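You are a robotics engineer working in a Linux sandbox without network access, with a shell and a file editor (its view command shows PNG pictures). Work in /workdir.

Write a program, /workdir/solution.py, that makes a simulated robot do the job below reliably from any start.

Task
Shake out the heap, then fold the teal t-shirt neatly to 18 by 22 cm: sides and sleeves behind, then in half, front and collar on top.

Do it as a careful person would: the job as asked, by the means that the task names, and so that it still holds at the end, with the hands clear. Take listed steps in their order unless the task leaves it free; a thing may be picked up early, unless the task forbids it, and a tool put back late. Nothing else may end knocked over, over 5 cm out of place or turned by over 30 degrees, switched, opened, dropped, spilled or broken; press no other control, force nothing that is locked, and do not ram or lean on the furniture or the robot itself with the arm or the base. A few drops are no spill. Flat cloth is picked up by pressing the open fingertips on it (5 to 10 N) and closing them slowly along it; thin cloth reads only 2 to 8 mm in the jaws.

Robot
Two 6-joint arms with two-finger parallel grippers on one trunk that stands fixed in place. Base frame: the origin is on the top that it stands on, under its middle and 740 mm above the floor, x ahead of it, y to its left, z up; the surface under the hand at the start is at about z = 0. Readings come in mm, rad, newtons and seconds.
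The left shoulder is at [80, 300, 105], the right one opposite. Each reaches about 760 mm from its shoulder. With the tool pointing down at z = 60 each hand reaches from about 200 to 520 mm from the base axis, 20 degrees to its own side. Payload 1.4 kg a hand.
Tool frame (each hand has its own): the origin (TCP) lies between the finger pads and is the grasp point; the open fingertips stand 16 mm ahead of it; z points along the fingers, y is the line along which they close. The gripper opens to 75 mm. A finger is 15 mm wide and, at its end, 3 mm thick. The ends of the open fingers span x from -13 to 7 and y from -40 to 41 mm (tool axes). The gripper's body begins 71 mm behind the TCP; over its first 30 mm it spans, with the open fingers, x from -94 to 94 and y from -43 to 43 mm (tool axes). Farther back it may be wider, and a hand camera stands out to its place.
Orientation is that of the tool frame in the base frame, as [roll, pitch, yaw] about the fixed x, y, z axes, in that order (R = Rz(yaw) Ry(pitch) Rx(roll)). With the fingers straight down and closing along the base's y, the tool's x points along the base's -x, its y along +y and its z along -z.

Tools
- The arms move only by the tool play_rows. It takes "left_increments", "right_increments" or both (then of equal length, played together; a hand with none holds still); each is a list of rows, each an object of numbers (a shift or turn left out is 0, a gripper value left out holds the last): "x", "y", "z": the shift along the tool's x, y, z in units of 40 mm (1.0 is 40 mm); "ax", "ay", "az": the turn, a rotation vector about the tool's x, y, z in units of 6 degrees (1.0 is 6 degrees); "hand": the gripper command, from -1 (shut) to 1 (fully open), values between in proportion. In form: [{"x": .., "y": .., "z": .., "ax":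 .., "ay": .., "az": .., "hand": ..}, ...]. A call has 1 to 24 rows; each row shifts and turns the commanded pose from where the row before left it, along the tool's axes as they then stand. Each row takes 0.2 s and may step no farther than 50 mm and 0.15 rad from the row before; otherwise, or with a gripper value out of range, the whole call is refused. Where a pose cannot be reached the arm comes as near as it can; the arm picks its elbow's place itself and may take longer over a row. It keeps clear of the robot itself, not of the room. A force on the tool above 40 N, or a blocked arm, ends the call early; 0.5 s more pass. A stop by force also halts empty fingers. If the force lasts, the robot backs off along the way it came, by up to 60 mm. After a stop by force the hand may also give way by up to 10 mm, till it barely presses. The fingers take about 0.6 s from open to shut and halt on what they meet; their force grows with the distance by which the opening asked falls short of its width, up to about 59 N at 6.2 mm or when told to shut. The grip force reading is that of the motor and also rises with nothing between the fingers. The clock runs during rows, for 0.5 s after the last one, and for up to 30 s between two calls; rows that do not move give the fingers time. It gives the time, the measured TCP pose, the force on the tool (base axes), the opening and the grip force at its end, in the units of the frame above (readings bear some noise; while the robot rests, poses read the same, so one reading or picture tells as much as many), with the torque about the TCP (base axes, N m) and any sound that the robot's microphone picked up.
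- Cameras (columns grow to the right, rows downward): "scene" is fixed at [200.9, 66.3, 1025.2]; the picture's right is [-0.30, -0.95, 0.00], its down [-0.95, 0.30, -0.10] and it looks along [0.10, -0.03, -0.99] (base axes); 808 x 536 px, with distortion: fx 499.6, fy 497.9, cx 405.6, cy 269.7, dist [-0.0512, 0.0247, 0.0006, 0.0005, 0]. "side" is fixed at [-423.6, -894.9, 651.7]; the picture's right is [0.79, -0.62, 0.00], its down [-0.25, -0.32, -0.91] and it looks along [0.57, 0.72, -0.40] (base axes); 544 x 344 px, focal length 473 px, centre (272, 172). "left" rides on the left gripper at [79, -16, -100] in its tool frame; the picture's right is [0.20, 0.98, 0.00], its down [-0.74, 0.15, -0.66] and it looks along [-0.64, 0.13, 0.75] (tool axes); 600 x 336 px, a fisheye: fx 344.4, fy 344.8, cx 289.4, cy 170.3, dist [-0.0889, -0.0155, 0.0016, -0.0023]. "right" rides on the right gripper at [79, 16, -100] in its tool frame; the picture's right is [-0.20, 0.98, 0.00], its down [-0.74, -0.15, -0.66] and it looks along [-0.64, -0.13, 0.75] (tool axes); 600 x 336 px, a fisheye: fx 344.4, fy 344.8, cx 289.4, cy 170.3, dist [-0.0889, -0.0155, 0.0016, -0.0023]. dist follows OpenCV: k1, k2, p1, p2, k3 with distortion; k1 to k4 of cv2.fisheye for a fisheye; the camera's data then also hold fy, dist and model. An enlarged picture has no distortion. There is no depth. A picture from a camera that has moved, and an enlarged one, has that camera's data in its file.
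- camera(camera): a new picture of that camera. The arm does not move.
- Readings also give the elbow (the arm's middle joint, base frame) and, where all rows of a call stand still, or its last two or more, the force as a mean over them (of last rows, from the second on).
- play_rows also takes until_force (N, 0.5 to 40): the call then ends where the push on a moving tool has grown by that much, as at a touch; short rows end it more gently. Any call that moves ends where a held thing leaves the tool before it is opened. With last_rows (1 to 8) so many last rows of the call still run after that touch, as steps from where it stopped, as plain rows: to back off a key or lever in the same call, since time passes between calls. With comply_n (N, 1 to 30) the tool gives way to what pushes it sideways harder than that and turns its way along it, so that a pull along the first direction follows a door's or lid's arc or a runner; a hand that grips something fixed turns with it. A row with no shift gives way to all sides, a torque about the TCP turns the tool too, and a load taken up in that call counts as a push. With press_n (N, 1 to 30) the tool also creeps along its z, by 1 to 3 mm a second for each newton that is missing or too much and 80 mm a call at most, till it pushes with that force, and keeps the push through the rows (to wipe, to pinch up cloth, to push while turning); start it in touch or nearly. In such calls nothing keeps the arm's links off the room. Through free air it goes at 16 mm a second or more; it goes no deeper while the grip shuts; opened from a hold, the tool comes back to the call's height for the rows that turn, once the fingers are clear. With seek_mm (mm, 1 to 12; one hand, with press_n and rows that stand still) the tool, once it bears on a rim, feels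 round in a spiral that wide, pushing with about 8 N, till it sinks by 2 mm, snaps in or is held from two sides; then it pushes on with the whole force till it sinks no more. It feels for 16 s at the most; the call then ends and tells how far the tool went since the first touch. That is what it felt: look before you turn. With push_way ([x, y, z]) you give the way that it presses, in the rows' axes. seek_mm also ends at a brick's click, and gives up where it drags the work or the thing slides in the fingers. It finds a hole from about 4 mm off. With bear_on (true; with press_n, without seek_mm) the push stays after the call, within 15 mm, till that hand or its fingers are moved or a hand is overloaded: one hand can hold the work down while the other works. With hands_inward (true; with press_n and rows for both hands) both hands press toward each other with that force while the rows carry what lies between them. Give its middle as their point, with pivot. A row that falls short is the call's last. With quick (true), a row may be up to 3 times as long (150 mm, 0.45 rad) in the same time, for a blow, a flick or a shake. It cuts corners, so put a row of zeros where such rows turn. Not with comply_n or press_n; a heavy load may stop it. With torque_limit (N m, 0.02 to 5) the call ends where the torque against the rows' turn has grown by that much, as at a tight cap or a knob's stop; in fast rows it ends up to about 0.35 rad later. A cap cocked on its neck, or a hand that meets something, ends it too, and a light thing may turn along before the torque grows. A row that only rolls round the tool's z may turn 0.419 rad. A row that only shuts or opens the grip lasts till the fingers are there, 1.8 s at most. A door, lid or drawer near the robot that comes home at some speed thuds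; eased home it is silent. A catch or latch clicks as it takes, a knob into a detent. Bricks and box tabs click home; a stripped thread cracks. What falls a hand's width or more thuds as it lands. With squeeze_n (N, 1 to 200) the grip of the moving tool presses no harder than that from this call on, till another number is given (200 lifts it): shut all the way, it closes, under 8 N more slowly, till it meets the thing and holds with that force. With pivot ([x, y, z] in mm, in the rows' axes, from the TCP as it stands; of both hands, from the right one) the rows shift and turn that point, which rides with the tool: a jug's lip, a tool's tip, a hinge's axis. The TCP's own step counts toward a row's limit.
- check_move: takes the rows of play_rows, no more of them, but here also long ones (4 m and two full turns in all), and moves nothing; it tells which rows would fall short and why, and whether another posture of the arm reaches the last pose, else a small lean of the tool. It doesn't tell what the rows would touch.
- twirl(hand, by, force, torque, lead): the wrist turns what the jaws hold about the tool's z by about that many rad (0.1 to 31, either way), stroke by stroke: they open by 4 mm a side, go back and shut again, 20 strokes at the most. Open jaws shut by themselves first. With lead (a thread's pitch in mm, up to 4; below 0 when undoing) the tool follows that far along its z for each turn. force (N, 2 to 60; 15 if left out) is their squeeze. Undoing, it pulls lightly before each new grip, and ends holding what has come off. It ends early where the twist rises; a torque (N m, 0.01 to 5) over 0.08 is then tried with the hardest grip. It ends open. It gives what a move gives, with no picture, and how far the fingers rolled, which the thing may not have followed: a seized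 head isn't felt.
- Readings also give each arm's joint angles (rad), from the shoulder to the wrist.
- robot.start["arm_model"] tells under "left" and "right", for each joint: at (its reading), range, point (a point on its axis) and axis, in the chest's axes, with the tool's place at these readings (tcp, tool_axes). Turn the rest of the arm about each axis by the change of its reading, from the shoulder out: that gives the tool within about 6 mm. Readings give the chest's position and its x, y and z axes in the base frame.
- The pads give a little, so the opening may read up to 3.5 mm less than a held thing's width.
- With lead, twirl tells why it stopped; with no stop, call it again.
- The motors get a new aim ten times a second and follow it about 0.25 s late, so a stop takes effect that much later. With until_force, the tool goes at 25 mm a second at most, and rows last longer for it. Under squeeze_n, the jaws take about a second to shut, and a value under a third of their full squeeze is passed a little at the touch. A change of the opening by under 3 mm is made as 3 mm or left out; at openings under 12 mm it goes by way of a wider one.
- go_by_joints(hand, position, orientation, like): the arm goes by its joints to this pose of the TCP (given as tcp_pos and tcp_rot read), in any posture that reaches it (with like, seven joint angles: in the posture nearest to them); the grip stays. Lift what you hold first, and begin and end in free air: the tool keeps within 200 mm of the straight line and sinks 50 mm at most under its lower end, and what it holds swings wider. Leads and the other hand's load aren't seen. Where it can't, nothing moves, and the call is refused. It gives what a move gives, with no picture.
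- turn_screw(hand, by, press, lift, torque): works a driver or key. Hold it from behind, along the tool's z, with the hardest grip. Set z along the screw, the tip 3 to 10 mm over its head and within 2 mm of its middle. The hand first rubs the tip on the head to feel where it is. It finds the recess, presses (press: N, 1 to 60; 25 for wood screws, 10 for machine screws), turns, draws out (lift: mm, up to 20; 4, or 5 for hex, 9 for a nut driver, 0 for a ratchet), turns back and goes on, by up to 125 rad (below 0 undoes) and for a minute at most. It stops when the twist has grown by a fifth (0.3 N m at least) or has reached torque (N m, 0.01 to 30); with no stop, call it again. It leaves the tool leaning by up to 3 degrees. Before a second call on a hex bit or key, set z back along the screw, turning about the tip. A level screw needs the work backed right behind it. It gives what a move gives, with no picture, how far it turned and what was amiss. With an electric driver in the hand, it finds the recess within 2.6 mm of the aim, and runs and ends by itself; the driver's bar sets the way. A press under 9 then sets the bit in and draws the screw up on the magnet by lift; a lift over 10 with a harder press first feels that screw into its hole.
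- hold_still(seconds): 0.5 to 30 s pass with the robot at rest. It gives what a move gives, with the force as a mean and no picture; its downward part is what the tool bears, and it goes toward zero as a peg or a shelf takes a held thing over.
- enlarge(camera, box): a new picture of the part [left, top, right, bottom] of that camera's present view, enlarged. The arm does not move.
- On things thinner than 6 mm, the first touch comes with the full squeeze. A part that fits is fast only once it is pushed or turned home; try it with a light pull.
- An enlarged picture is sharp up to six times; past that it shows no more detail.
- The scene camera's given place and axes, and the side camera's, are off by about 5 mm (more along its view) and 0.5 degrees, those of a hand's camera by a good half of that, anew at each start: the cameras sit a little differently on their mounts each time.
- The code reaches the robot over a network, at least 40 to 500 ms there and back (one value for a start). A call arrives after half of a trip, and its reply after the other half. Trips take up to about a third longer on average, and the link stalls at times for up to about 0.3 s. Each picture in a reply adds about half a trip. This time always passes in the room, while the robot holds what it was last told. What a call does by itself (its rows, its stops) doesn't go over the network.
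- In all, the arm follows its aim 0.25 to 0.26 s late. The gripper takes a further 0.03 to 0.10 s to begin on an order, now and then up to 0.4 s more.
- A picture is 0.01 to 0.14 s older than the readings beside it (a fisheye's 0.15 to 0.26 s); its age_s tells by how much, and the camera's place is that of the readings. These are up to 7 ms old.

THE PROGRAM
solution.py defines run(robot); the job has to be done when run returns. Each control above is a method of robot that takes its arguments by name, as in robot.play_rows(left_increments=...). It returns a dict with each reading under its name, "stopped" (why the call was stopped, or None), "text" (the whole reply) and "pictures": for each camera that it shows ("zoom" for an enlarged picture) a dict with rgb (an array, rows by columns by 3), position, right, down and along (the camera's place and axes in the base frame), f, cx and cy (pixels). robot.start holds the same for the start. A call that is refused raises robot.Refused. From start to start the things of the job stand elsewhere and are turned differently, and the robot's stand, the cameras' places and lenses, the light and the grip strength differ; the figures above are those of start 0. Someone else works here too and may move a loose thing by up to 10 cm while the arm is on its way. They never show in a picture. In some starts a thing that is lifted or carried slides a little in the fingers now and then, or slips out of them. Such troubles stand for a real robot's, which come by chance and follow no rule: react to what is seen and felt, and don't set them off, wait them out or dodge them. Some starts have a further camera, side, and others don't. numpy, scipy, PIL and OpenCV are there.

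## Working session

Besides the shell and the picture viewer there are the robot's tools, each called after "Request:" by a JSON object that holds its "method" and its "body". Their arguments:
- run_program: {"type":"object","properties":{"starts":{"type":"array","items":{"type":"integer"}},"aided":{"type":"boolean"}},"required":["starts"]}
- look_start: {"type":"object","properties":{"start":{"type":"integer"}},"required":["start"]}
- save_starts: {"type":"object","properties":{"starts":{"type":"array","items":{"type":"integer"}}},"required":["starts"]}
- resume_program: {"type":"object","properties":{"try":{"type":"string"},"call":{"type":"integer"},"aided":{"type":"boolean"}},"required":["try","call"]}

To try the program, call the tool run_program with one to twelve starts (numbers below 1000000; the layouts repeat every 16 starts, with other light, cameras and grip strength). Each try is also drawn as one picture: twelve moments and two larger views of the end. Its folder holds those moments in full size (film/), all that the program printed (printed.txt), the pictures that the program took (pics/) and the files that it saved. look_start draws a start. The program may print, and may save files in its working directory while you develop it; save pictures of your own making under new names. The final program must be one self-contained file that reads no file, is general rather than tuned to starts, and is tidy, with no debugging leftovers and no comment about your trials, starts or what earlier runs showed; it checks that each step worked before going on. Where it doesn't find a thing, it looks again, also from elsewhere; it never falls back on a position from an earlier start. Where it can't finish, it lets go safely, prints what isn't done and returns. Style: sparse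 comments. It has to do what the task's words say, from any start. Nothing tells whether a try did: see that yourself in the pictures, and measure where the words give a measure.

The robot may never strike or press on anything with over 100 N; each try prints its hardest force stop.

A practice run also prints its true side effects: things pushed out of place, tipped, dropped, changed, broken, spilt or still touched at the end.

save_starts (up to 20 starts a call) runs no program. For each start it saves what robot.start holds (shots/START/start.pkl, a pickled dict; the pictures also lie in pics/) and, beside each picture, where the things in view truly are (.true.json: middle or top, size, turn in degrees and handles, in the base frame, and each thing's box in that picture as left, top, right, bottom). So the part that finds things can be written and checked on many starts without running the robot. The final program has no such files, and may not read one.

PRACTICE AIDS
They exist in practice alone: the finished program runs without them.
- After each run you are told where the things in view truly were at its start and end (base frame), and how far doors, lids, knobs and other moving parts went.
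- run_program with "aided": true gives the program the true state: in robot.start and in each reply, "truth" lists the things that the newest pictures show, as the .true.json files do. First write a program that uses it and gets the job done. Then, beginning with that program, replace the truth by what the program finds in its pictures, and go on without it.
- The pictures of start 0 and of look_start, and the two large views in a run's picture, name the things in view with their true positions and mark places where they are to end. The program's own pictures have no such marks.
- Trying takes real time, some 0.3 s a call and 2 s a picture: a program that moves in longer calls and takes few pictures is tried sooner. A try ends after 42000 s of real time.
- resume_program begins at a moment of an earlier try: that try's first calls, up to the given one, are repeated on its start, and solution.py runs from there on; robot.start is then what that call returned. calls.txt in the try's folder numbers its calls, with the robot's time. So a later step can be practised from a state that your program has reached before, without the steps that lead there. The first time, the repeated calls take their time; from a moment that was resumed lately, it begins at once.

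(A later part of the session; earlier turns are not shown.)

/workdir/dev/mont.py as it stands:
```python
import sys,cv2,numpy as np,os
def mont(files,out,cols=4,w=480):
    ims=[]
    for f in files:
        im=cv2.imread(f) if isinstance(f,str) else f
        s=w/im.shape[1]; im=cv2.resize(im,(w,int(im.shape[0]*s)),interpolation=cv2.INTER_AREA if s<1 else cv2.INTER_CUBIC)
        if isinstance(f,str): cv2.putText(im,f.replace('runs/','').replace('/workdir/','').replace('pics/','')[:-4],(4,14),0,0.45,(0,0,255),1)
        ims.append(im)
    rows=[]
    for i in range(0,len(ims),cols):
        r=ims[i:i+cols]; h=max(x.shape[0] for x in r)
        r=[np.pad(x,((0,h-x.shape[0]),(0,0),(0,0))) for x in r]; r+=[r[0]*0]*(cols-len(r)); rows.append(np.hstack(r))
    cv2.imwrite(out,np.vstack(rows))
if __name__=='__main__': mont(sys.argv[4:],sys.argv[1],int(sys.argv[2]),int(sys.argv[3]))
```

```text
truly, at the end (base frame, mm): teal t-shirt middle [378.0, -424.0, 65.0], its own corners (two of the hem, then the upper outer ends) [[353.0, -425.0, 79.0], [389.0, -318.0, 3.0], [442.0, -371.0, 17.0], [360.0, -359.0, 1.0]], the middle of its top edge [409.0, -445.0, 134.0], 14% lying open; black diamond middle [260.0, -567.0, 17.0], turned -106.0 degrees; beige diamond middle [185.0, -567.0, 8.0], turned -68.0 degrees; gold diamond middle [260.0, -652.0, 13.0], turned -64.0 degrees; beige diamond middle [110.0, -567.0, 8.0], turned -94.0 degrees; black diamond middle [185.0, -652.0, 17.0], turned -111.0 degrees; beige diamond middle [110.0, -652.0, 8.0], turned -70.0 degrees
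1.0], [247.0, -41.0, 1.0], [327.0, -174.0, 1.0]] neck [294.0, -106.0, 61.0] open 0.19 top 97.0 {}
[5.8|37] hover l [294. 401. 170.] e[4. 1. 0.] F[2. 1. 1.] o75.0 f0.0 | r [ 256. -198.   34.] e[3. 1. 3.] F[ 1. -0.  1.] o60.1 f0.1
[7.0|124] pressed l [294. 401. 170.] e[4. 1. 0.] F[1. 0. 2.] o75.0 f0.1 | r [ 256. -198.   17.] e[2. 0. 9.] F[ 0. -0. 12.] o60.1 f0.0
[9.8|359] pinched l [294. 401. 170.] e[4. 1. 0.] F[2. 1. 1.] o75.0 f0.2 | r [ 254. -198.   16.] e[1. 0. 8.] F[-0.  0.  8.] o7.4 f50.2
[15.1|732] up l [294. 401. 170.] e[4. 1. 0.] F[1. 0. 1.] o75.0 f0.0 | r [274. 106. 563.] e[ 4. -4. -7.] F[-2.  0. -0.] o6.8 f46.4
[16.7|823] shaken l [294. 401. 170.] e[4. 1. 0.] F[2. 0. 0.] o75.0 f0.0 | r [272. 110. 566.] e[ 2.  0. -4.] F[ 0. -1. -2.] o6.8 f46.5
   truth [[268.0, 137.0, 596.0], [258.0, 163.0, 485.0], [243.0, 204.0, 572.0], [286.0, 122.0, 483.0]] neck [239.0, 82.0, 642.0] open 0.12 top 662.0 {}
[22.4|1148] dragged l [294. 401. 170.] e[4. 1. 0.] F[ 2. -0.  1.] o75.0 f0.0 | r [ 327. -418.  110.] e[-3.  2. -0.] F[-1.  1. -0.] o6.2 f44.1
   truth [[353.0, -425.0, 78.0], [389.0, -318.0, 3.0], [443.0, -371.0, 17.0], [360.0, -359.0, 1.0]] neck [409.0, -445.0, 133.0] open 0.14 top 162.0 {}
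length 172.8491846747393 [ 458.52173913 -394.08695652]
poor pose left [ 438. -403.    0.] -1.2816501368202473
   ! 25.3 ['left hand out of reach, approached as far as the arm can: row 9 (row 9: joint 6 at its end (1 is at the shoulder); short by 7.0 mm and 0.017 rad)']
[25.3|1277] hover l [347.  67. 141.] e[0. 0. 0.] F[-2.  2. -3.] o60.1 f0.1 | r [ 327. -418.  110.] e[-3.  2. -0.] F[-1.  1. -1.] o6.2 f43.6
Traceback (most recent call last):
  File "solution.py", line 25, in run
    b.pinch({o:(tip+inw*22,ang(inw)+np.pi/2)},width=60)
    ~~~~~~~^^^^^^^^^^^^^^^^^^^^^^^^^^^^^^^^^^^^^^^^^^^^
  File "/workdir/dev/lib1.py", line 68, in pinch
    s.play(paths); s.say('pressed')
    ~~~~~~^^^^^^^
  File "/workdir/dev/lib0.py", line 65, in play
    s.last=r=s.r.play_rows(**args,**kw)
             ~~~~~~~~~~~~~^^^^^^^^^^^^^
Refused: row 1 steps farther than a row can; nothing moved

start 5: the program crashed; ended at 33 s after 14 calls; force stops 0; side effects: tee is still touched; picture: runs/005_start5/film.png
truly, at the start (base frame, mm): teal t-shirt middle [147.0, -104.0, 32.0], its own corners (two of the hem, then the upper outer ends) [[129.0, -137.0, 2.0], [125.0, -77.0, 1.0], [96.0, -23.0, 1.0], [201.0, -137.0, 1.0]], the middle of its top edge [156.0, -78.0, 61.0], 19% lying open; black diamond middle [210.0, -517.0, 17.0], turned -106.0 degrees; beige diamond middle [135.0, -517.0, 8.0], turned -68.0 degrees; gold diamond middle [210.0, -602.0, 13.0], turned -64.0 degrees; black diamond middle [135.0, -602.0, 17.0], turned -111.0 degrees; beige diamond middle [60.0, -517.0, 8.0], turned -94.0 degrees
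truly, at the end (base frame, mm): teal t-shirt middle [382.0, -418.0, 63.0], its own corners (two of the hem, then the upper outer ends) [[345.0, -441.0, 76.0], [352.0, -273.0, 4.0], [432.0, -390.0, 8.0], [384.0, -369.0, 1.0]], the middle of its top edge [418.0, -454.0, 151.0], 16% lying open; black diamond middle [210.0, -517.0, 17.0], turned -106.0 degrees; beige diamond middle [135.0, -517.0, 8.0], turned -68.0 degrees; gold diamond middle [210.0, -602.0, 13.0], turned -64.0 degrees; black diamond middle [135.0, -602.0, 17.0], turned -111.0 degrees; beige diamond middle [60.0, -517.0, 8.0], turned -94.0 degrees; beige diamond middle [60.0, -602.0, 8.0], turned -70.0 degrees
], [201.0, -137.0, 1.0]] neck [156.0, -78.0, 61.0] open 0.19 top 97.0 {}
[6.4|46] hover l [294. 403. 169.] e[ 4.  3. -1.] F[ 2. -0.  1.] o75.0 f0.0 | r [ 143. -172.   37.] e[1. 2. 6.] F[ 1. -0.  2.] o60.0 f0.1
[7.8|155] pressed l [294. 403. 169.] e[ 4.  3. -1.] F[1. 0. 1.] o75.0 f0.1 | r [ 144. -174.   20.] e[ 1.  0. 12.] F[ 0.  1. 10.] o59.8 f0.1
[15.1|790] pinched l [294. 403. 169.] e[ 4.  3. -1.] F[2. 0. 1.] o75.0 f0.0 | r [ 145. -178.   19.] e[ 3. -3. 11.] F[1. 2. 8.] o8.6 f19.0
[20.7|1100] up l [294. 403. 169.] e[ 4.  3. -1.] F[2. 0. 1.] o75.0 f0.2 | r [274. 107. 564.] e[ 4. -3. -6.] F[-1. -2. -2.] o6.7 f8.9
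[22.5|1174] shaken l [294. 403. 169.] e[ 4.  3. -1.] F[1. 0. 1.] o75.0 f0.0 | r [269. 110. 568.] e[-1. -0. -2.] F[-0. -1. -3.] o6.7 f8.5
   truth [[300.0, 121.0, 582.0], [258.0, 151.0, 424.0], [244.0, 176.0, 553.0], [344.0, 179.0, 487.0]] neck [247.0, 62.0, 635.0] open 0.12 top 652.0 {}
[28.6|1441] dragged l [293. 403. 169.] e[ 3.  3. -1.] F[ 2. -0.  1.] o75.0 f0.2 | r [ 325. -418.  110.] e[-5.  2.  0.] F[-2.  1. -2.] o3.5 f53.7
   truth [[345.0, -441.0, 76.0], [352.0, -273.0, 4.0], [432.0, -389.0, 7.0], [384.0, -369.0, 1.0]] neck [418.0, -454.0, 150.0] open 0.16 top 170.0 {}
length 188.63969147557464 [ 377.84 -274.44]
poor pose left [ 377. -296.    0.] -0.28205936436173185
   ! 32.9 ["left hand out of reach, approached as far as the arm can: row 14 (row 14: the arm can't take that pose from this posture; short by 21.0 mm and 0.035 rad)"]
[32.9|1654] hover l [ 368. -184.  114.] e[0. 0. 0.] F[-2.  3. -0.] o60.0 f0.1 | r [ 326. -419.  110.] e[-4.  1. -0.] F[-3.  2. -1.] o3.7 f53.8
Traceback (most recent call last):
  File "solution.py", line 25, in run
    b.pinch({o:(tip+inw*22,ang(inw)+np.pi/2)},width=60)
    ~~~~~~~^^^^^^^^^^^^^^^^^^^^^^^^^^^^^^^^^^^^^^^^^^^^
  File "/workdir/dev/lib1.py", line 68, in pinch
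    s.play(paths); s.say('pressed')
    ~~~~~~^^^^^^^
  File "/workdir/dev/lib0.py", line 65, in play
    s.last=r=s.r.play_rows(**args,**kw)
             ~~~~~~~~~~~~~^^^^^^^^^^^^^
Refused: row 1 steps farther than a row can; nothing moved

start 6: the program crashed; ended at 26 s after 14 calls; force stops 0; side effects: tee is still touched; picture: runs/005_start6/film.png
truly, at the start (base frame, mm): teal t-shirt middle [278.0, -152.0, 32.0], its own corners (two of the hem, then the upper outer ends) [[251.0, -178.0, 2.0], [265.0, -119.0, 1.0], [254.0, -59.0, 1.0], [320.0, -200.0, 1.0]], the middle of its top edge [295.0, -129.0, 61.0], 19% lying open; black diamond middle [260.0, -567.0, 17.0], turned -106.0 degrees; beige diamond middle [185.0, -567.0, 8.0], turned -68.0 degrees; gold diamond middle [260.0, -652.0, 13.0], turned -64.0 degrees
truly, at the end (base frame, mm): teal t-shirt middle [362.0, -364.0, 42.0], its own corners (two of the hem, then the upper outer ends) [[330.0, -399.0, 59.0], [417.0, -297.0, 8.0], [422.0, -233.0, 6.0], [324.0, -272.0, 44.0]], the middle of its top edge [312.0, -281.0, 18.0], 21% lying open; black diamond middle [260.0, -567.0, 17.0], turned -106.0 degrees; beige diamond middle [185.0, -567.0, 8.0], turned -68.0 degrees; gold diamond middle [260.0, -652.0, 13.0], turned -64.0 degrees; beige diamond middle [110.0, -567.0, 8.0], turned -94.0 degrees; black diamond middle [185.0, -652.0, 17.0], turned -111.0 degrees; beige diamond middle [110.0, -652.0, 8.0], turned -70.0 degrees
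-59.0, 1.0], [320.0, -200.0, 1.0]] neck [295.0, -129.0, 61.0] open 0.19 top 97.0 {}
[5.7|33] hover l [294. 400. 171.] e[4. 0. 1.] F[2. 1. 1.] o75.2 f0.1 | r [ 227. -222.   37.] e[0. 2. 6.] F[0. 0. 1.] o60.0 f0.1
[7.0|91] pressed l [294. 400. 171.] e[4. 0. 1.] F[ 2.  0. -0.] o75.2 f0.0 | r [ 227. -224.   16.] e[-0.  1.  8.] F[-1.  2.  7.] o60.0 f0.1
[8.9|212] pinched l [294. 400. 171.] e[4. 0. 1.] F[2. 0. 1.] o75.2 f0.0 | r [ 228. -224.   16.] e[1. 0. 8.] F[-1.  2.  5.] o4.4 f54.0
[14.2|520] up l [293. 400. 171.] e[3. 0. 1.] F[1. 0. 1.] o75.2 f0.0 | r [276. 111. 562.] e[ 6.  1. -8.] F[-0. -4. -6.] o4.0 f54.4
[15.9|595] shaken l [293. 400. 171.] e[3. 0. 1.] F[ 2. -0.  1.] o75.2 f0.1 | r [276. 106. 574.] e[ 6. -4.  4.] F[-2. -1. -3.] o4.0 f54.1
   truth [[283.0, 129.0, 553.0], [238.0, 164.0, 476.0], [403.0, 125.0, 383.0], [274.0, 127.0, 411.0]] neck [282.0, 82.0, 376.0] open 0.13 top 635.0 {}
[21.8|815] dragged l [293. 400. 171.] e[ 3. -0.  1.] F[1. 0. 1.] o75.2 f0.0 | r [ 327. -417.  112.] e[-3.  3.  2.] F[-4.  2. -3.] o4.0 f54.2
   truth [[330.0, -399.0, 59.0], [417.0, -297.0, 8.0], [422.0, -233.0, 6.0], [324.0, -272.0, 44.0]] neck [312.0, -281.0, 18.0] open 0.21 top 141.0 {}
length 223.12262320166295 [ 417.25806452 -246.        ]
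poor pose left [ 407. -265.    0.] -0.22771242192709906
   ! 25.9 ["left hand out of reach, approached as far as the arm can: row 14 (row 14: the arm can't take that pose from this posture; short by 49.0 mm and 0.07 rad)"]
[25.9|983] hover l [ 395. -166.  122.] e[0. 0. 0.] F[-2.  1. -0.] o60.0 f0.0 | r [ 328. -418.  112.] e[-2.  2.  2.] F[-2.  2. -0.] o4.0 f54.0
Traceback (most recent call last):
  File "solution.py", line 25, in run
    b.pinch({o:(tip+inw*22,ang(inw)+np.pi/2)},width=60)
    ~~~~~~~^^^^^^^^^^^^^^^^^^^^^^^^^^^^^^^^^^^^^^^^^^^^
  File "/workdir/dev/lib1.py", line 68, in pinch
    s.play(paths); s.say('pressed')
    ~~~~~~^^^^^^^
  File "/workdir/dev/lib0.py", line 65, in play
    s.last=r=s.r.play_rows(**args,**kw)
             ~~~~~~~~~~~~~^^^^^^^^^^^^^
Refused: row 1 steps farther than a row can; nothing moved

start 7: the program crashed; ended at 35 s after 14 calls; force stops 0; side effects: tee is still touched; picture: runs/005_start7/film.png
truly, at the start (base frame, mm): teal t-shirt middle [280.0, -149.0, 32.0], its own corners (two of the hem, then the upper outer ends) [[252.0, -174.0, 2.0], [268.0, -116.0, 1.0], [260.0, -56.0, 1.0], [319.0, -199.0, 1.0]], the middle of its top edge [297.0, -128.0, 61.0], 19% lying open; black diamond middle [260.0, -567.0, 17.0], turned -106.0 degrees; gold diamond middle [260.0, -652.0, 13.0], turned -64.0 degrees
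truly, at the end (base frame, mm): teal t-shirt middle [362.0, -373.0, 42.0], its own corners (two of the hem, then the upper outer ends) [[338.0, -415.0, 74.0], [407.0, -314.0, 10.0], [428.0, -250.0, 4.0], [341.0, -294.0, 43.0]], the middle of its top edge [306.0, -286.0, 18.0], 21% lying open; black diamond middle [260.0, -567.0, 17.0], turned -106.0 degrees; beige diamond middle [185.0, -567.0, 8.0], turned -68.0 degrees; gold diamond middle [260.0, -652.0, 13.0], turned -64.0 degrees; beige diamond middle [110.0, -567.0, 8.0], turned -94.0 degrees; black diamond middle [185.0, -652.0, 17.0], turned -111.0 degrees; beige diamond middle [110.0, -652.0, 8.0], turned -70.0 degrees
0, 1.0], [319.0, -199.0, 1.0]] neck [297.0, -128.0, 61.0] open 0.19 top 97.0 {}
[6.7|32] hover l [294. 401. 170.] e[ 4.  1. -0.] F[2. 0. 1.] o75.0 f0.1 | r [ 229. -218.   35.] e[1. 2. 4.] F[ 0. -1.  2.] o60.1 f0.1
[8.2|96] pressed l [294. 401. 170.] e[ 4.  1. -0.] F[2. 0. 1.] o75.0 f0.1 | r [ 229. -218.   16.] e[1. 2. 8.] F[ 1.  0. 10.] o60.1 f0.0
[15.5|620] pinched l [293. 401. 170.] e[ 3.  1. -0.] F[2. 0. 1.] o75.0 f0.2 | r [ 228. -218.   16.] e[1. 2. 8.] F[0. 1. 8.] o6.5 f15.4
[21.0|896] up l [293. 401. 170.] e[ 3.  1. -0.] F[ 2. -1.  0.] o75.0 f0.1 | r [272. 106. 566.] e[ 2. -4. -4.] F[1. 0. 3.] o4.7 f55.1
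[22.9|994] shaken l [293. 401. 170.] e[ 3.  1. -0.] F[2. 0. 1.] o75.0 f0.2 | r [273. 110. 570.] e[ 3.  0. -0.] F[-0. -1. -2.] o4.7 f55.1
   truth [[275.0, 136.0, 574.0], [228.0, 178.0, 490.0], [331.0, 170.0, 385.0], [260.0, 135.0, 435.0]] neck [271.0, 52.0, 380.0] open 0.13 top 640.0 {}
[29.7|1266] dragged l [293. 401. 170.] e[ 3.  1. -0.] F[1. 0. 1.] o75.0 f0.0 | r [ 326. -418.  110.] e[-4.  2.  0.] F[-1.  1. -0.] o4.3 f54.6
   truth [[338.0, -415.0, 74.0], [407.0, -314.0, 10.0], [428.0, -250.0, 4.0], [341.0, -294.0, 43.0]] neck [306.0, -286.0, 18.0] open 0.21 top 140.0 {}
length 211.56901118120933 [ 422.57575758 -264.87878788]
poor pose left [ 410. -283.    0.] -0.3480633716054724
   ! 34.7 ['left hand out of reach, approached as far as the arm can: row 14 (row 14: joint 6 at its end (1 is at the shoulder); short by 39.0 mm and 0.07 rad)']
[34.7|1501] hover l [ 391. -152.  122.] e[0. 0. 0.] F[-3.  3. -2.] o60.1 f0.0 | r [ 326. -418.  110.] e[-4.  2.  0.] F[-1.  1. -1.] o4.3 f54.9
Traceback (most recent call last):
  File "solution.py", line 25, in run
    b.pinch({o:(tip+inw*22,ang(inw)+np.pi/2)},width=60)
    ~~~~~~~^^^^^^^^^^^^^^^^^^^^^^^^^^^^^^^^^^^^^^^^^^^^
  File "/workdir/dev/lib1.py", line 68, in pinch
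    s.play(paths); s.say('pressed')
    ~~~~~~^^^^^^^
  File "/workdir/dev/lib0.py", line 65, in play
    s.last=r=s.r.play_rows(**args,**kw)
             ~~~~~~~~~~~~~^^^^^^^^^^^^^
Refused: row 1 steps farther than a row can; nothing moved

start 8: the program crashed; ended at 31 s after 14 calls; force stops 0; side effects: tee is still touched; picture: runs/005_start8/film.png
truly, at the start (base frame, mm): teal t-shirt middle [247.0, -126.0, 32.0], its own corners (two of the hem, then the upper outer ends) [[230.0, -159.0, 2.0], [224.0, -100.0, 1.0], [194.0, -47.0, 1.0], [302.0, -158.0, 1.0]], the middle of its top edge [256.0, -99.0, 61.0], 19% lying open; black diamond middle [260.0, -567.0, 17.0], turned -106.0 degrees; beige diamond middle [185.0, -567.0, 8.0], turned -68.0 degrees; gold diamond middle [260.0, -652.0, 13.0], turned -64.0 degrees; beige diamond middle [110.0, -567.0, 8.0], turned -94.0 degrees
truly, at the end (base frame, mm): teal t-shirt middle [371.0, -414.0, 60.0], its own corners (two of the hem, then the upper outer ends) [[351.0, -424.0, 66.0], [370.0, -292.0, 3.0], [437.0, -385.0, 5.0], [344.0, -346.0, 1.0]], the middle of its top edge [419.0, -450.0, 133.0], 14% lying open; black diamond middle [260.0, -567.0, 17.0], turned -106.0 degrees; beige diamond middle [185.0, -567.0, 8.0], turned -68.0 degrees; gold diamond middle [260.0, -652.0, 13.0], turned -64.0 degrees; beige diamond middle [110.0, -567.0, 8.0], turned -94.0 degrees; black diamond middle [185.0, -652.0, 17.0], turned -111.0 degrees; beige diamond middle [110.0, -652.0, 8.0], turned -70.0 degrees
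02.0, -158.0, 1.0]] neck [256.0, -99.0, 61.0] open 0.19 top 97.0 {}
[6.1|40] hover l [292. 400. 168.] e[ 2.  0. -2.] F[2. 1. 2.] o75.1 f0.2 | r [ 244. -198.   34.] e[2. 3. 3.] F[ 0. -0.  1.] o59.8 f0.1
[7.2|115] pressed l [292. 400. 168.] e[ 2.  0. -2.] F[2. 0. 0.] o75.1 f0.1 | r [ 244. -198.   18.] e[ 2.  2. 10.] F[ 0. -0. 14.] o59.8 f0.0
[14.0|629] pinched l [292. 400. 168.] e[ 2.  0. -2.] F[2. 1. 0.] o75.1 f0.1 | r [ 242. -199.   17.] e[-0.  1.  9.] F[ 0.  1. 11.] o8.5 f20.9
[19.4|946] up l [292. 400. 168.] e[ 2.  0. -2.] F[ 2. -0.  0.] o75.1 f0.2 | r [271. 109. 563.] e[ 1. -1. -7.] F[ 0. -0.  0.] o7.5 f14.1
[21.1|1041] shaken l [292. 400. 168.] e[ 2.  0. -2.] F[ 2. -0. -0.] o75.1 f0.0 | r [273. 109. 571.] e[ 3. -1.  1.] F[-0. -0. -2.] o7.5 f14.3
   truth [[268.0, 143.0, 597.0], [241.0, 149.0, 466.0], [228.0, 193.0, 579.0], [293.0, 164.0, 485.0]] neck [234.0, 87.0, 658.0] open 0.12 top 665.0 {}
[26.7|1290] dragged l [291. 400. 168.] e[ 1.  0. -2.] F[ 1. -0.  1.] o75.1 f0.1 | r [ 326. -415.  109.] e[-4.  5. -1.] F[-3.  2. -1.] o6.8 f11.6
   truth [[351.0, -424.0, 66.0], [370.0, -292.0, 4.0], [437.0, -385.0, 5.0], [344.0, -346.0, 1.0]] neck [419.0, -450.0, 133.0] open 0.14 top 168.0 {}
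length 181.99809339660678 [ 410.72 -296.24]
poor pose left [ 396. -313.    0.] -0.36680742668808003
   ! 30.4 ['left hand out of reach, approached as far as the arm can: row 14 (row 14: joint 4, 6 at its end (1 is at the shoulder); short by 38.0 mm and 0.052 rad)']
[30.4|1477] hover l [ 381. -180.  128.] e[0. 0. 0.] F[-2.  2. -0.] o59.8 f0.0 | r [ 326. -415.  109.] e[-4.  5. -1.] F[-2.  2. -1.] o6.8 f10.9
Traceback (most recent call last):
  File "solution.py", line 25, in run
    b.pinch({o:(tip+inw*22,ang(inw)+np.pi/2)},width=60)
    ~~~~~~~^^^^^^^^^^^^^^^^^^^^^^^^^^^^^^^^^^^^^^^^^^^^
  File "/workdir/dev/lib1.py", line 68, in pinch
    s.play(paths); s.say('pressed')
    ~~~~~~^^^^^^^
  File "/workdir/dev/lib0.py", line 65, in play
    s.last=r=s.r.play_rows(**args,**kw)
             ~~~~~~~~~~~~~^^^^^^^^^^^^^
Refused: row 1 steps farther than a row can; nothing moved

start 10: the program crashed; ended at 28 s after 14 calls; force stops 0; side effects: tee is still touched; picture: runs/005_start10/film.png
truly, at the start (base frame, mm): teal t-shirt middle [201.0, -148.0, 32.0], its own corners (two of the hem, then the upper outer ends) [[169.0, -168.0, 2.0], [195.0, -113.0, 1.0], [197.0, -53.0, 1.0], [231.0, -204.0, 1.0]], the middle of its top edge [222.0, -130.0, 61.0], 19% lying open; black diamond middle [210.0, -517.0, 17.0], turned -106.0 degrees; beige diamond middle [135.0, -517.0, 8.0], turned -68.0 degrees; gold diamond middle [210.0, -602.0, 13.0], turned -64.0 degrees; beige diamond middle [60.0, -517.0, 8.0], turned -94.0 degrees
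truly, at the end (base frame, mm): teal t-shirt middle [377.0, -416.0, 69.0], its own corners (two of the hem, then the upper outer ends) [[318.0, -424.0, 53.0], [394.0, -280.0, 2.0], [449.0, -418.0, 72.0], [392.0, -355.0, 1.0]], the middle of its top edge [400.0, -441.0, 163.0], 15% lying open; black diamond middle [210.0, -517.0, 17.0], turned -106.0 degrees; beige diamond middle [135.0, -517.0, 8.0], turned -68.0 degrees; gold diamond middle [210.0, -602.0, 13.0], turned -64.0 degrees; black diamond middle [135.0, -602.0, 17.0], turned -111.0 degrees; beige diamond middle [60.0, -517.0, 8.0], turned -94.0 degrees; beige diamond middle [60.0, -602.0, 8.0], turned -70.0 degrees
 [231.0, -204.0, 1.0]] neck [222.0, -130.0, 61.0] open 0.19 top 97.0 {}
[6.0|52] hover l [293. 402. 168.] e[ 3.  2. -2.] F[ 2.  0. -0.] o75.1 f0.1 | r [ 168. -193.   38.] e[1. 1. 7.] F[0. 0. 3.] o59.9 f0.0
[7.4|170] pressed l [293. 402. 168.] e[ 3.  2. -2.] F[ 1.  0. -1.] o75.1 f0.1 | r [ 168. -196.   24.] e[ 0. -2. 16.] F[ 0.  1. 11.] o59.9 f0.0
[10.2|475] pinched l [293. 402. 168.] e[ 3.  2. -2.] F[2. 2. 0.] o75.1 f0.1 | r [ 166. -200.   24.] e[-1. -6. 15.] F[ 0. -1. 10.] o7.7 f44.1
[15.2|778] up l [293. 401. 168.] e[ 3.  1. -2.] F[ 2. -0.  0.] o75.1 f0.1 | r [272. 106. 567.] e[ 2. -4. -3.] F[2. 2. 3.] o6.8 f39.0
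[17.1|897] shaken l [293. 402. 168.] e[ 3.  2. -2.] F[2. 1. 0.] o75.1 f0.0 | r [273. 111. 568.] e[ 3.  1. -2.] F[-2. -2. -2.] o6.8 f38.4
   truth [[290.0, 143.0, 555.0], [274.0, 205.0, 449.0], [219.0, 143.0, 617.0], [360.0, 182.0, 512.0]] neck [238.0, 58.0, 618.0] open 0.13 top 656.0 {}
[23.5|1223] dragged l [293. 401. 168.] e[ 3.  1. -2.] F[1. 1. 0.] o75.1 f0.1 | r [ 324. -417.  110.] e[-6.  3. -0.] F[-0.  0. -1.] o5.9 f33.5
   truth [[318.0, -424.0, 53.0], [394.0, -280.0, 2.0], [449.0, -418.0, 72.0], [392.0, -355.0, 1.0]] neck [400.0, -440.0, 163.0] open 0.15 top 170.0 {}
length 200.4886936689012 [ 429.84375 -286.625  ]
poor pose left [ 415. -303.    0.] -0.42833673217248586
   ! 28.1 ['left hand out of reach, approached as far as the arm can: row 13 (row 13: joint 4 at its end (1 is at the shoulder); short by 12.0 mm and 0.017 rad)']
[28.1|1461] hover l [ 392. -152.  125.] e[0. 0. 0.] F[-2.  1.  1.] o59.9 f0.1 | r [ 324. -418.  110.] e[-6.  2. -0.] F[-2.  1. -1.] o5.9 f33.8
Traceback (most recent call last):
  File "solution.py", line 25, in run
    b.pinch({o:(tip+inw*22,ang(inw)+np.pi/2)},width=60)
    ~~~~~~~^^^^^^^^^^^^^^^^^^^^^^^^^^^^^^^^^^^^^^^^^^^^
  File "/workdir/dev/lib1.py", line 68, in pinch
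    s.play(paths); s.say('pressed')
    ~~~~~~^^^^^^^
  File "/workdir/dev/lib0.py", line 65, in play
    s.last=r=s.r.play_rows(**args,**kw)
             ~~~~~~~~~~~~~^^^^^^^^^^^^^
Refused: row 1 steps farther than a row can; nothing moved

start 11: the program crashed; ended at 32 s after 14 calls; force stops 0; side effects: tee is still touched; picture: runs/005_start11/film.png
truly, at the start (base frame, mm): teal t-shirt middle [243.0, -85.0, 32.0], its own corners (two of the hem, then the upper outer ends) [[232.0, -120.0, 2.0], [216.0, -62.0, 1.0], [179.0, -13.0, 1.0], [303.0, -108.0, 1.0]], the middle of its top edge [248.0, -57.0, 61.0], 19% lying open; black diamond middle [210.0, -517.0, 17.0], turned -106.0 degrees; beige diamond middle [135.0, -517.0, 8.0], turned -68.0 degrees; gold diamond middle [210.0, -602.0, 13.0], turned -64.0 degrees; black diamond middle [135.0, -602.0, 17.0], turned -111.0 degrees; beige diamond middle [60.0, -517.0, 8.0], turned -94.0 degrees
truly, at the end (base frame, mm): teal t-shirt middle [375.0, -420.0, 59.0], its own corners (two of the hem, then the upper outer ends) [[341.0, -437.0, 68.0], [378.0, -293.0, 4.0], [445.0, -365.0, 8.0], [337.0, -348.0, 1.0]], the middle of its top edge [428.0, -469.0, 126.0], 16% lying open; black diamond middle [210.0, -517.0, 17.0], turned -106.0 degrees; gold diamond middle [210.0, -602.0, 13.0], turned -64.0 degrees; beige diamond middle [135.0, -517.0, 8.0], turned -68.0 degrees; black diamond middle [135.0, -602.0, 17.0], turned -111.0 degrees; beige diamond middle [60.0, -517.0, 8.0], turned -94.0 degrees; beige diamond middle [60.0, -602.0, 8.0], turned -70.0 degrees
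.0, 1.0], [303.0, -108.0, 1.0]] neck [248.0, -57.0, 61.0] open 0.19 top 97.0 {}
[6.3|32] hover l [294. 401. 170.] e[4. 1. 0.] F[2. 0. 1.] o75.0 f0.1 | r [ 248. -165.   35.] e[1. 2. 4.] F[1. 1. 2.] o60.1 f0.1
[7.5|85] pressed l [293. 401. 170.] e[3. 1. 0.] F[2. 1. 0.] o75.0 f0.1 | r [ 247. -166.   17.] e[-0.  2.  9.] F[-0.  0. 10.] o60.1 f0.1
[14.8|604] pinched l [293. 401. 170.] e[3. 1. 0.] F[1. 1. 1.] o75.0 f0.1 | r [ 236. -169.   16.] e[-11.  -2.   8.] F[-2. -0.  9.] o7.4 f22.9
[20.4|900] up l [293. 401. 170.] e[3. 1. 0.] F[ 1.  0. -0.] o75.0 f0.1 | r [271. 106. 567.] e[ 1. -4. -3.] F[1. 2. 2.] o6.5 f16.4
[22.3|1006] shaken l [293. 401. 170.] e[ 3.  1. -0.] F[1. 0. 1.] o75.0 f0.1 | r [272. 109. 570.] e[ 2. -1.  0.] F[-0. -3. -6.] o6.5 f17.4
   truth [[278.0, 122.0, 598.0], [218.0, 167.0, 474.0], [260.0, 199.0, 579.0], [323.0, 161.0, 466.0]] neck [253.0, 84.0, 672.0] open 0.13 top 682.0 {}
[27.9|1244] dragged l [293. 401. 170.] e[ 3.  1. -0.] F[ 1.  0. -0.] o75.0 f0.1 | r [ 327. -416.  110.] e[-3.  4.  0.] F[-3.  2. -3.] o4.7 f56.8
   truth [[341.0, -437.0, 68.0], [378.0, -293.0, 4.0], [445.0, -365.0, 8.0], [337.0, -348.0, 1.0]] neck [428.0, -468.0, 126.0] open 0.16 top 163.0 {}
length 167.1887287440945 [ 445.35897436 -374.25641026]
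poor pose left [ 429. -389.    0.] -0.9977450704517021
   ! 31.4 ['left hand out of reach, approached as far as the arm can: row 12 (row 12: joint 4 at its end (1 is at the shoulder); short by 35.0 mm and 0.035 rad)']
[31.4|1390] hover l [ 400. -106.  136.] e[0. 0. 0.] F[-7.  5. -4.] o60.1 f0.1 | r [ 327. -416.  110.] e[-3.  4.  0.] F[-2.  0.  0.] o4.7 f57.0
Traceback (most recent call last):
  File "solution.py", line 25, in run
    b.pinch({o:(tip+inw*22,ang(inw)+np.pi/2)},width=60)
    ~~~~~~~^^^^^^^^^^^^^^^^^^^^^^^^^^^^^^^^^^^^^^^^^^^^
  File "/workdir/dev/lib1.py", line 68, in pinch
    s.play(paths); s.say('pressed')
    ~~~~~~^^^^^^^
  File "/workdir/dev/lib0.py", line 65, in play
    s.last=r=s.r.play_rows(**args,**kw)
             ~~~~~~~~~~~~~^^^^^^^^^^^^^
Refused: row 1 steps farther than a row can; nothing moved

start 14: the program crashed; ended at 28 s after 14 calls; force stops 0; side effects: tee is still touched; picture: runs/005_start14/film.png
truly, at the start (base frame, mm): teal t-shirt middle [281.0, -176.0, 32.0], its own corners (two of the hem, then the upper outer ends) [[247.0, -191.0, 2.0], [280.0, -140.0, 1.0], [290.0, -81.0, 1.0], [304.0, -235.0, 1.0]], the middle of its top edge [304.0, -160.0, 61.0], 19% lying open; black diamond middle [260.0, -567.0, 17.0], turned -106.0 degrees; beige diamond middle [185.0, -567.0, 8.0], turned -68.0 degrees; gold diamond middle [260.0, -652.0, 13.0], turned -64.0 degrees; beige diamond middle [110.0, -567.0, 8.0], turned -94.0 degrees; black diamond middle [185.0, -652.0, 17.0], turned -111.0 degrees
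truly, at the end (base frame, mm): teal t-shirt middle [365.0, -422.0, 59.0], its own corners (two of the hem, then the upper outer ends) [[362.0, -424.0, 71.0], [393.0, -374.0, 2.0], [421.0, -375.0, 34.0], [336.0, -313.0, 1.0]], the middle of its top edge [394.0, -475.0, 96.0], 14% lying open; black diamond middle [260.0, -567.0, 17.0], turned -106.0 degrees; beige diamond middle [185.0, -567.0, 8.0], turned -68.0 degrees; gold diamond middle [260.0, -652.0, 13.0], turned -64.0 degrees; beige diamond middle [110.0, -567.0, 8.0], turned -94.0 degrees; black diamond middle [185.0, -652.0, 17.0], turned -111.0 degrees; beige diamond middle [110.0, -652.0, 8.0], turned -70.0 degrees
04.0, -235.0, 1.0]] neck [304.0, -160.0, 61.0] open 0.19 top 97.0 {}
[5.5|38] hover l [294. 401. 169.] e[ 4.  1. -1.] F[2. 0. 0.] o74.9 f0.0 | r [ 222. -214.   33.] e[2. 2. 2.] F[0. 0. 2.] o60.2 f0.1
[6.8|116] pressed l [293. 401. 169.] e[ 3.  1. -1.] F[1. 1. 1.] o74.9 f0.0 | r [ 223. -214.   20.] e[ 3.  2. 12.] F[-2.  1. 14.] o59.8 f0.0
[9.9|387] pinched l [293. 401. 169.] e[ 3.  1. -1.] F[ 2. -1.  2.] o74.9 f0.0 | r [ 234. -221.   20.] e[14. -5. 12.] F[-0. -1. 13.] o8.3 f54.5
[15.1|749] up l [293. 401. 169.] e[ 3.  1. -1.] F[1. 1. 0.] o74.9 f0.1 | r [274. 106. 563.] e[ 4. -4. -7.] F[2. 0. 2.] o7.7 f48.8
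[16.9|847] shaken l [293. 401. 169.] e[ 3.  1. -1.] F[1. 0. 1.] o74.9 f0.1 | r [272. 106. 570.] e[ 2. -4. -0.] F[-0. -2. -3.] o7.4 f48.7
   truth [[251.0, 143.0, 620.0], [287.0, 184.0, 550.0], [220.0, 179.0, 594.0], [265.0, 142.0, 404.0]] neck [263.0, 67.0, 621.0] open 0.11 top 668.0 {}
[23.1|1209] dragged l [293. 401. 169.] e[ 3.  1. -1.] F[1. 0. 0.] o74.9 f0.1 | r [ 326. -416.  108.] e[-4.  4. -2.] F[-3.  2. -2.] o7.0 f45.3
   truth [[362.0, -424.0, 71.0], [393.0, -373.0, 2.0], [420.0, -374.0, 34.0], [336.0, -313.0, 1.0]] neck [394.0, -475.0, 96.0] open 0.14 top 163.0 {}
length 164.2836404062739 [ 309.81395349 -293.44186047]
poor pose left [ 309. -315.    0.] -0.32170492464669226
   ! 27.8 ["left hand out of reach, approached as far as the arm can: row 15 (row 15: the arm can't take that pose from this posture; short by 41.0 mm and 0.105 rad)"]
[27.8|1470] hover l [ 307. -218.  114.] e[0. 0. 0.] F[-2.  3.  0.] o60.2 f0.1 | r [ 326. -416.  108.] e[-4.  4. -2.] F[-2.  2. -1.] o7.0 f44.9
Traceback (most recent call last):
  File "solution.py", line 25, in run
    b.pinch({o:(tip+inw*22,ang(inw)+np.pi/2)},width=60)
    ~~~~~~~^^^^^^^^^^^^^^^^^^^^^^^^^^^^^^^^^^^^^^^^^^^^
  File "/workdir/dev/lib1.py", line 68, in pinch
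    s.play(paths); s.say('pressed')
    ~~~~~~^^^^^^^
  File "/workdir/dev/lib0.py", line 65, in play
    s.last=r=s.r.play_rows(**args,**kw)
             ~~~~~~~~~~~~~^^^^^^^^^^^^^
Refused: row 1 steps farther than a row can; nothing moved

start 15: the program crashed; ended at 45 s after 15 calls; force stops 0; side effects: tee is still touched; picture: runs/005_start15/film.png
truly, at the start (base frame, mm): teal t-shirt middle [268.0, -243.0, 32.0], its own corners (two of the hem, then the upper outer ends) [[244.0, -272.0, 2.0], [252.0, -212.0, 1.0], [235.0, -154.0, 1.0], [315.0, -287.0, 1.0]], the middle of its top edge [282.0, -219.0, 61.0], 19% lying open; black diamond middle [260.0, -567.0, 17.0], turned -106.0 degrees; beige diamond middle [185.0, -567.0, 8.0], turned -68.0 degrees; gold diamond middle [260.0, -652.0, 13.0], turned -64.0 degrees; beige diamond middle [110.0, -567.0, 8.0], turned -94.0 degrees; black diamond middle [185.0, -652.0, 17.0], turned -111.0 degrees
truly, at the end (base frame, mm): teal t-shirt middle [372.0, -400.0, 57.0], its own corners (two of the hem, then the upper outer ends) [[315.0, -412.0, 31.0], [337.0, -277.0, 4.0], [417.0, -330.0, 12.0], [374.0, -321.0, 1.0]], the middle of its top edge [413.0, -439.0, 143.0], 16% lying open; black diamond middle [260.0, -567.0, 17.0], turned -106.0 degrees; beige diamond middle [185.0, -567.0, 8.0], turned -68.0 degrees; gold diamond middle [260.0, -652.0, 13.0], turned -64.0 degrees; beige diamond middle [110.0, -567.0, 8.0], turned -94.0 degrees; black diamond middle [185.0, -652.0, 17.0], turned -111.0 degrees; beige diamond middle [110.0, -652.0, 8.0], turned -70.0 degrees
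0, 1.0]] neck [282.0, -219.0, 61.0] open 0.19 top 97.0 {}
[6.0|36] hover l [292. 402. 169.] e[ 2.  2. -1.] F[3. 2. 1.] o75.0 f0.1 | r [ 244. -319.   34.] e[3. 1. 3.] F[ 0. -0.  2.] o60.0 f0.0
[7.4|108] pressed l [292. 402. 169.] e[ 2.  2. -1.] F[1. 0. 1.] o75.0 f0.0 | r [ 243. -319.   17.] e[2. 2. 9.] F[-0. -0. 12.] o60.2 f0.5
[23.8|1021] pinched l [291. 402. 169.] e[ 1.  2. -1.] F[2. 0. 0.] o75.0 f0.0 | r [ 241. -322.   16.] e[-1. -1.  8.] F[-1.  1.  8.] o7.1 f10.8
[31.4|1329] up l [291. 402. 169.] e[ 1.  2. -1.] F[1. 1. 0.] o75.0 f0.0 | r [271. 108. 561.] e[ 1. -2. -9.] F[-1. -2. -5.] o3.7 f50.0
[33.2|1426] shaken l [291. 402. 169.] e[ 1.  2. -1.] F[ 1.  1. -0.] o75.0 f0.0 | r [270. 110. 568.] e[ 0.  0. -2.] F[-1. -3. -3.] o3.7 f50.2
   truth [[289.0, 137.0, 554.0], [226.0, 170.0, 436.0], [204.0, 178.0, 527.0], [320.0, 217.0, 492.0]] neck [227.0, 81.0, 647.0] open 0.14 top 667.0 {}
[39.7|1662] dragged l [291. 402. 169.] e[ 1.  2. -1.] F[ 1. -0.  1.] o75.0 f0.1 | r [ 326. -418.  108.] e[-4.  2. -2.] F[-1.  0. -1.] o3.7 f50.7
   truth [[315.0, -411.0, 31.0], [337.0, -277.0, 4.0], [417.0, -330.0, 12.0], [374.0, -321.0, 1.0]] neck [413.0, -439.0, 143.0] open 0.16 top 169.0 {}
length 176.21495537798774 [ 341.85714286 -279.47619048]
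poor pose left [ 342. -301.    0.] -0.3250218156183708
   ! 44.6 ["left hand out of reach, approached as far as the arm can: row 15 (row 15: the arm can't take that pose from this posture; short by 46.0 mm and 0.105 rad)"]
[44.6|1840] hover l [ 336. -200.  115.] e[0. 0. 0.] F[-1.  2. -0.] o60.0 f0.1 | r [ 326. -418.  108.] e[-4.  2. -2.] F[-2.  1. -1.] o3.7 f50.0
Traceback (most recent call last):
  File "solution.py", line 25, in run
    b.pinch({o:(tip+inw*22,ang(inw)+np.pi/2)},width=60)
    ~~~~~~~^^^^^^^^^^^^^^^^^^^^^^^^^^^^^^^^^^^^^^^^^^^^
  File "/workdir/dev/lib1.py", line 68, in pinch
    s.play(paths); s.say('pressed')
    ~~~~~~^^^^^^^
  File "/workdir/dev/lib0.py", line 65, in play
    s.last=r=s.r.play_rows(**args,**kw)
             ~~~~~~~~~~~~~^^^^^^^^^^^^^
Refused: row 1 steps farther than a row can; nothing moved
```

```bash
cd /workdir; ls runs
```

```text
002_start1
003_start0
004_start0
004_start14
004_start2
004_start6
005_start0
005_start10
005_start11
005_start14
005_start15
005_start2
005_start3
005_start4
005_start5
005_start6
005_start7
005_start8
```

```bash
cd /workdir; grep -v "stops so far: .'\]" runs/005_start0/printed.txt | cut -c1-200 | head -48; python3 dev/mont.py dev/m.png 4 480 runs/005_start0/v*.jpg runs/005_start6/v*.jpg
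```

```text
   truth [[152.0, -132.0, 2.0], [178.0, -78.0, 1.0], [181.0, -18.0, 1.0], [213.0, -169.0, 1.0]] neck [205.0, -95.0, 61.0] open 0.19 top 97.0 {}
   ! 6.1 ["right hand out of reach, approached as far as the arm can: row 14 (row 14: the arm would meet the robot's body; short by 7.0 mm and 0.0 rad)"]
[6.1|34] hover l [294. 400. 169.] e[ 4. -0. -1.] F[2. 0. 0.] o75.0 f0.0 | r [ 136. -162.   42.] e[0. 0. 0.] F[-1. -1. -0.] o60.0 f0.1
   ! 7.1 ["right hand out of reach, approached as far as the arm can: row 1 (row 1: the arm would meet the robot's body; short by 16.0 mm and 0.0 rad)"]
[7.1|74] pressed l [294. 400. 169.] e[ 4. -0. -1.] F[2. 0. 1.] o75.0 f0.0 | r [ 135. -163.   40.] e[0. 0. 0.] F[-0. -1.  1.] o60.0 f0.2
[14.7|498] pinched l [294. 400. 169.] e[ 4. -0. -1.] F[2. 0. 1.] o75.0 f0.0 | r [ 134. -163.   39.] e[-1. -0. -1.] F[0. 0. 0.] o4.4 f7.0
[19.5|676] up l [293. 400. 169.] e[ 3. -0. -1.] F[0. 0. 0.] o75.0 f0.0 | r [274. 114. 560.] e[  4.   4. -10.] F[0. 2. 4.] o2.8 f58.7
[21.4|740] shaken l [293. 400. 169.] e[ 3. -0. -1.] F[ 1.  1. -0.] o75.0 f0.0 | r [274. 113. 564.] e[ 4.  3. -6.] F[-0. -2. -3.] o2.8 f58.9
   truth [[240.0, 120.0, 480.0], [199.0, 151.0, 320.0], [306.0, 205.0, 188.0], [261.0, 108.0, 363.0]] neck [291.0, 75.0, 288.0] open 0.12 top 586.0 {}
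[28.0|982] dragged l [293. 400. 169.] e[ 3. -0. -1.] F[0. 1. 1.] o75.0 f0.2 | r [ 326. -413.  108.] e[-4.  7. -2.] F[-5.  3. -2.] o2.8 f58.9
   truth [[283.0, -351.0, 21.0], [230.0, -224.0, 2.0], [319.0, -46.0, 5.0], [325.0, -261.0, 14.0]] neck [327.0, -225.0, 1.0] open 0.29 top 105.0 {}
length 391.4583073632258 [330.17948718 -36.66666667]
[33.7|1206] hover l [331. -55.  30.] e[ 1. -0. -1.] F[ 1. -2.  1.] o60.0 f0.0 | r [ 327. -413.  108.] e[-3.  7. -2.] F[-2.  2. -2.] o2.8 f59.1
[35.1|1248] pressed l [331. -53.  19.] e[ 0.  1. 11.] F[ 2. -4.  6.] o59.9 f0.1 | r [ 327. -414.  108.] e[-3.  6. -2.] F[-1.  2. -0.] o2.8 f59.2
[38.4|1346] pinched l [329. -53.  18.] e[-1.  1. 11.] F[-2.  2.  3.] o3.1 f59.6 | r [ 327. -414.  108.] e[-3.  6. -2.] F[-2.  1.  0.] o2.8 f59.2
[43.0|1513] up l [ 271. -109.  562.] e[ 1.  1. -8.] F[-0.  2. -5.] o3.1 f58.7 | r [ 289. -414.  249.] e[-1.  6. -1.] F[-1.  1. -1.] o74.6 f0.1
[45.1|1571] shaken l [ 275. -113.  562.] e[ 5. -3. -8.] F[-1.  3. -6.] o3.1 f59.0 | r [ 289. -414.  249.] e[-1.  6. -1.] F[-0.  0. -2.] o74.6 f0.1
   truth [[210.0, -132.0, 125.0], [274.0, -110.0, 276.0], [280.0, -122.0, 554.0], [331.0, -159.0, 141.0]] neck [271.0, -78.0, 360.0] open 0.11 top 585.0 {}
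[51.8|1767] dragged l [324. 416. 109.] e[-6. -4. -1.] F[-2. -1. -1.] o2.9 f58.4 | r [ 289. -415.  249.] e[-1.  5. -1.] F[-1. -0. -1.] o74.6 f0.1
   truth [[234.0, -5.0, 15.0], [282.0, 170.0, 9.0], [330.0, 413.0, 104.0], [359.0, 37.0, 1.0]] neck [295.0, 252.0, 2.0] open 0.38 top 115.0 {}
length 434.9477019474356 [237.48148148   4.22222222]
[56.9|1906] hover l [324. 416. 110.] e[-6. -4. -0.] F[-1. -1. -2.] o2.9 f58.6 | r [251.  24.  34.] e[5. 3. 3.] F[0. 2. 1.] o59.8 f0.0
[58.4|1944] pressed l [324. 416. 110.] e[-6. -4. -0.] F[-2. -2. -2.] o2.9 f59.1 | r [250.  24.  21.] e[ 4.  3. 13.] F[1. 2. 9.] o59.8 f0.0
[61.8|2039] pinched l [324. 417. 110.] e[-6. -3. -0.] F[-1. -2. -2.] o2.9 f59.5 | r [252.  22.  21.] e[ 7.  1. 13.] F[2. 1. 8.] o4.6 f59.1
[66.0|2120] up l [287. 418. 253.] e[-3. -2.  3.] F[-0. -0.  1.] o74.6 f0.1 | r [276. 112. 558.] e[  6.   2. -12.] F[0. 0. 1.] o4.4 f59.3
[67.9|2153] shaken l [287. 417. 253.] e[-3. -3.  3.] F[ 0. -0.  1.] o74.6 f0.1 | r [275. 120. 556.] e[  5.  10. -14.] F[ 0. -1. -3.] o4.4 f59.4
   truth [[263.0, 130.0, 524.0], [312.0, 86.0, 372.0], [224.0, 204.0, 156.0], [349.0, 155.0, 294.0]] neck [283.0, 142.0, 214.0] open 0.11 top 591.0 {}
[74.5|2263] dragged l [287. 417. 253.] e[-3. -3.  3.] F[-1.  0. -0.] o74.6 f0.1 | r [ 324. -415.  109.] e[-6.  5. -1.] F[-3.  2. -1.] o4.3 f58.7
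   truth [[306.0, -396.0, 110.0], [334.0, -305.0, 1.0], [225.0, -16.0, 9.0], [384.0, -245.0, 1.0]] neck [334.0, -80.0, 7.0] open 0.37 top 119.0 {}
length 427.8448267968861 [225.80645161 -13.43548387]
[79.5|2336] hover l [238. -30.  36.] e[ 1. -1.  5.] F[ 0. -1.  2.] o59.8 f0.0 | r [ 326. -416.  108.] e[-4.  4. -2.] F[-2.  1. -1.] o4.3 f59.3
[80.9|2360] pressed l [238. -29.  21.] e[ 1. -1. 13.] F[ 2. -1.  8.] o59.6 f0.1 | r [ 326. -416.  108.] e[-4.  4. -2.] F[-2.  2. -0.] o4.3 f59.2
[88.5|2485] pinched l [235. -31.  20.] e[-2. -2. 12.] F[ 1. -2.  6.] o4.6 f6.3 | r [ 326. -416.  109.] e[-4.  4. -1.] F[-2.  1. -1.] o4.3 f58.9
[92.4|2557] diag l [297. 202. 453.] e[-3. -2. -7.] F[-1. -1. -4.] o2.9 f58.8 | r [ 300. -199.  448.] e[  0.   5. -12.] F[ 0. -1. -3.] o4.2 f59.2
   truth [[282.0, -193.0, 431.0], [290.0, -66.0, 265.0], [295.0, 205.0, 442.0], [349.0, -113.0, 183.0]] neck [336.0, 123.0, 282.0] open 0.22 top 487.0 {}
   ! 99.2 ['the left forearm leant on something, up to 17 N', 'stops so far: 1', 'stopped in row 15 (left hand): the arm was blocked (forearm on something outside); the commanded pose is now the measu
[99.2|2689] laid l [428. 198. 100.] e[0. 0. 0.] F[-0. -1. -1.] o2.9 f58.9 | r [ 430. -200.   99.] e[0. 0. 0.] F[-3. -0. -1.] o4.2 f58.3
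   truth [[401.0, -196.0, 96.0], [319.0, -59.0, 14.0], [419.0, 203.0, 96.0], [343.0, -108.0, 1.0]] neck [370.0, 125.0, 6.0] open 0.4 top 111.0 {}
has {'left': 2, 'right': 0} {'left': array([395., 292.,  11., 332.]), 'right': array([ 29., 198., 403., 160.])}
   truth [[401.0, -196.0, 96.0], [319.0, -59.0, 15.0], [427.0, 239.0, 4.0], [343.0, -108.0, 1.0]] neck [370.0, 125.0, 6.0] open 0.42 top 112.0 {}
[107.1|2888] hover l [334. -61.  29.] e[ 1. -1. -1.] F[ 4. -4.  2.] o49.8 f0.1 | r [ 430. -200.   99.] e[0. 0. 0.] F[-2. -0.  0.] o4.2 f59.3
[108.5|2943] pressed l [334. -61.  23.] e[ 0. -1. 16.] F[ 2. -3.  8.] o49.8 f0.0 | r [ 430. -200.   99.] e[0. 0. 0.] F[-2. -0. -1.] o4.2 f58.5
[115.6|3170] pinched l [334. -62.  23.] e[ 1. -2. 16.] F[-0.  0.  7.] o5.0 f15.4 | r [ 430. -199.   99.] e[0. 0. 0.] F[-1. -0. -0.] o4.2 f59.1
[120.4|3265] pair l [302. 122. 514.] e[ 2. -3. -6.] F[ 2. -1.  5.] o4.6 f11.1 | r [ 301. -122.  511.] e[ 1.  3. -9.] F[ 0. -0. -4.] o4.2 f59.1
   truth [[285.0, -115.0, 491.0], [301.0, 125.0, 501.0], [382.0, 153.0, 196.0], [308.0, 84.0, 455.0]] neck [278.0, 130.0, 318.0] open 0.13 top 554.0 {}
   ! 128.8 ['the left forearm leant on something, up to 19 N', 'stops so far: 2', 'stopped in row 19 (left hand): the arm was blocked (forearm on something outside); the commanded pose is now the meas
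[128.8|3453] laid l [459. 119.  80.] e[0. 0. 0.] F[ 2. -1.  0.] o4.4 f10.9 | r [ 459. -122.   72.] e[0. 0. 0.] F[-4. -2. -2.] o4.0 f58.7
[132.7|3507] parked l [294. 401. 170.] e[ 4.  1. -0.] F[ 1. -0.  0.] o75.0 f0.1 | r [ 294. -399.  174.] e[4. 1. 4.] F[2. 1. 1.] o75.0 f0.1
```

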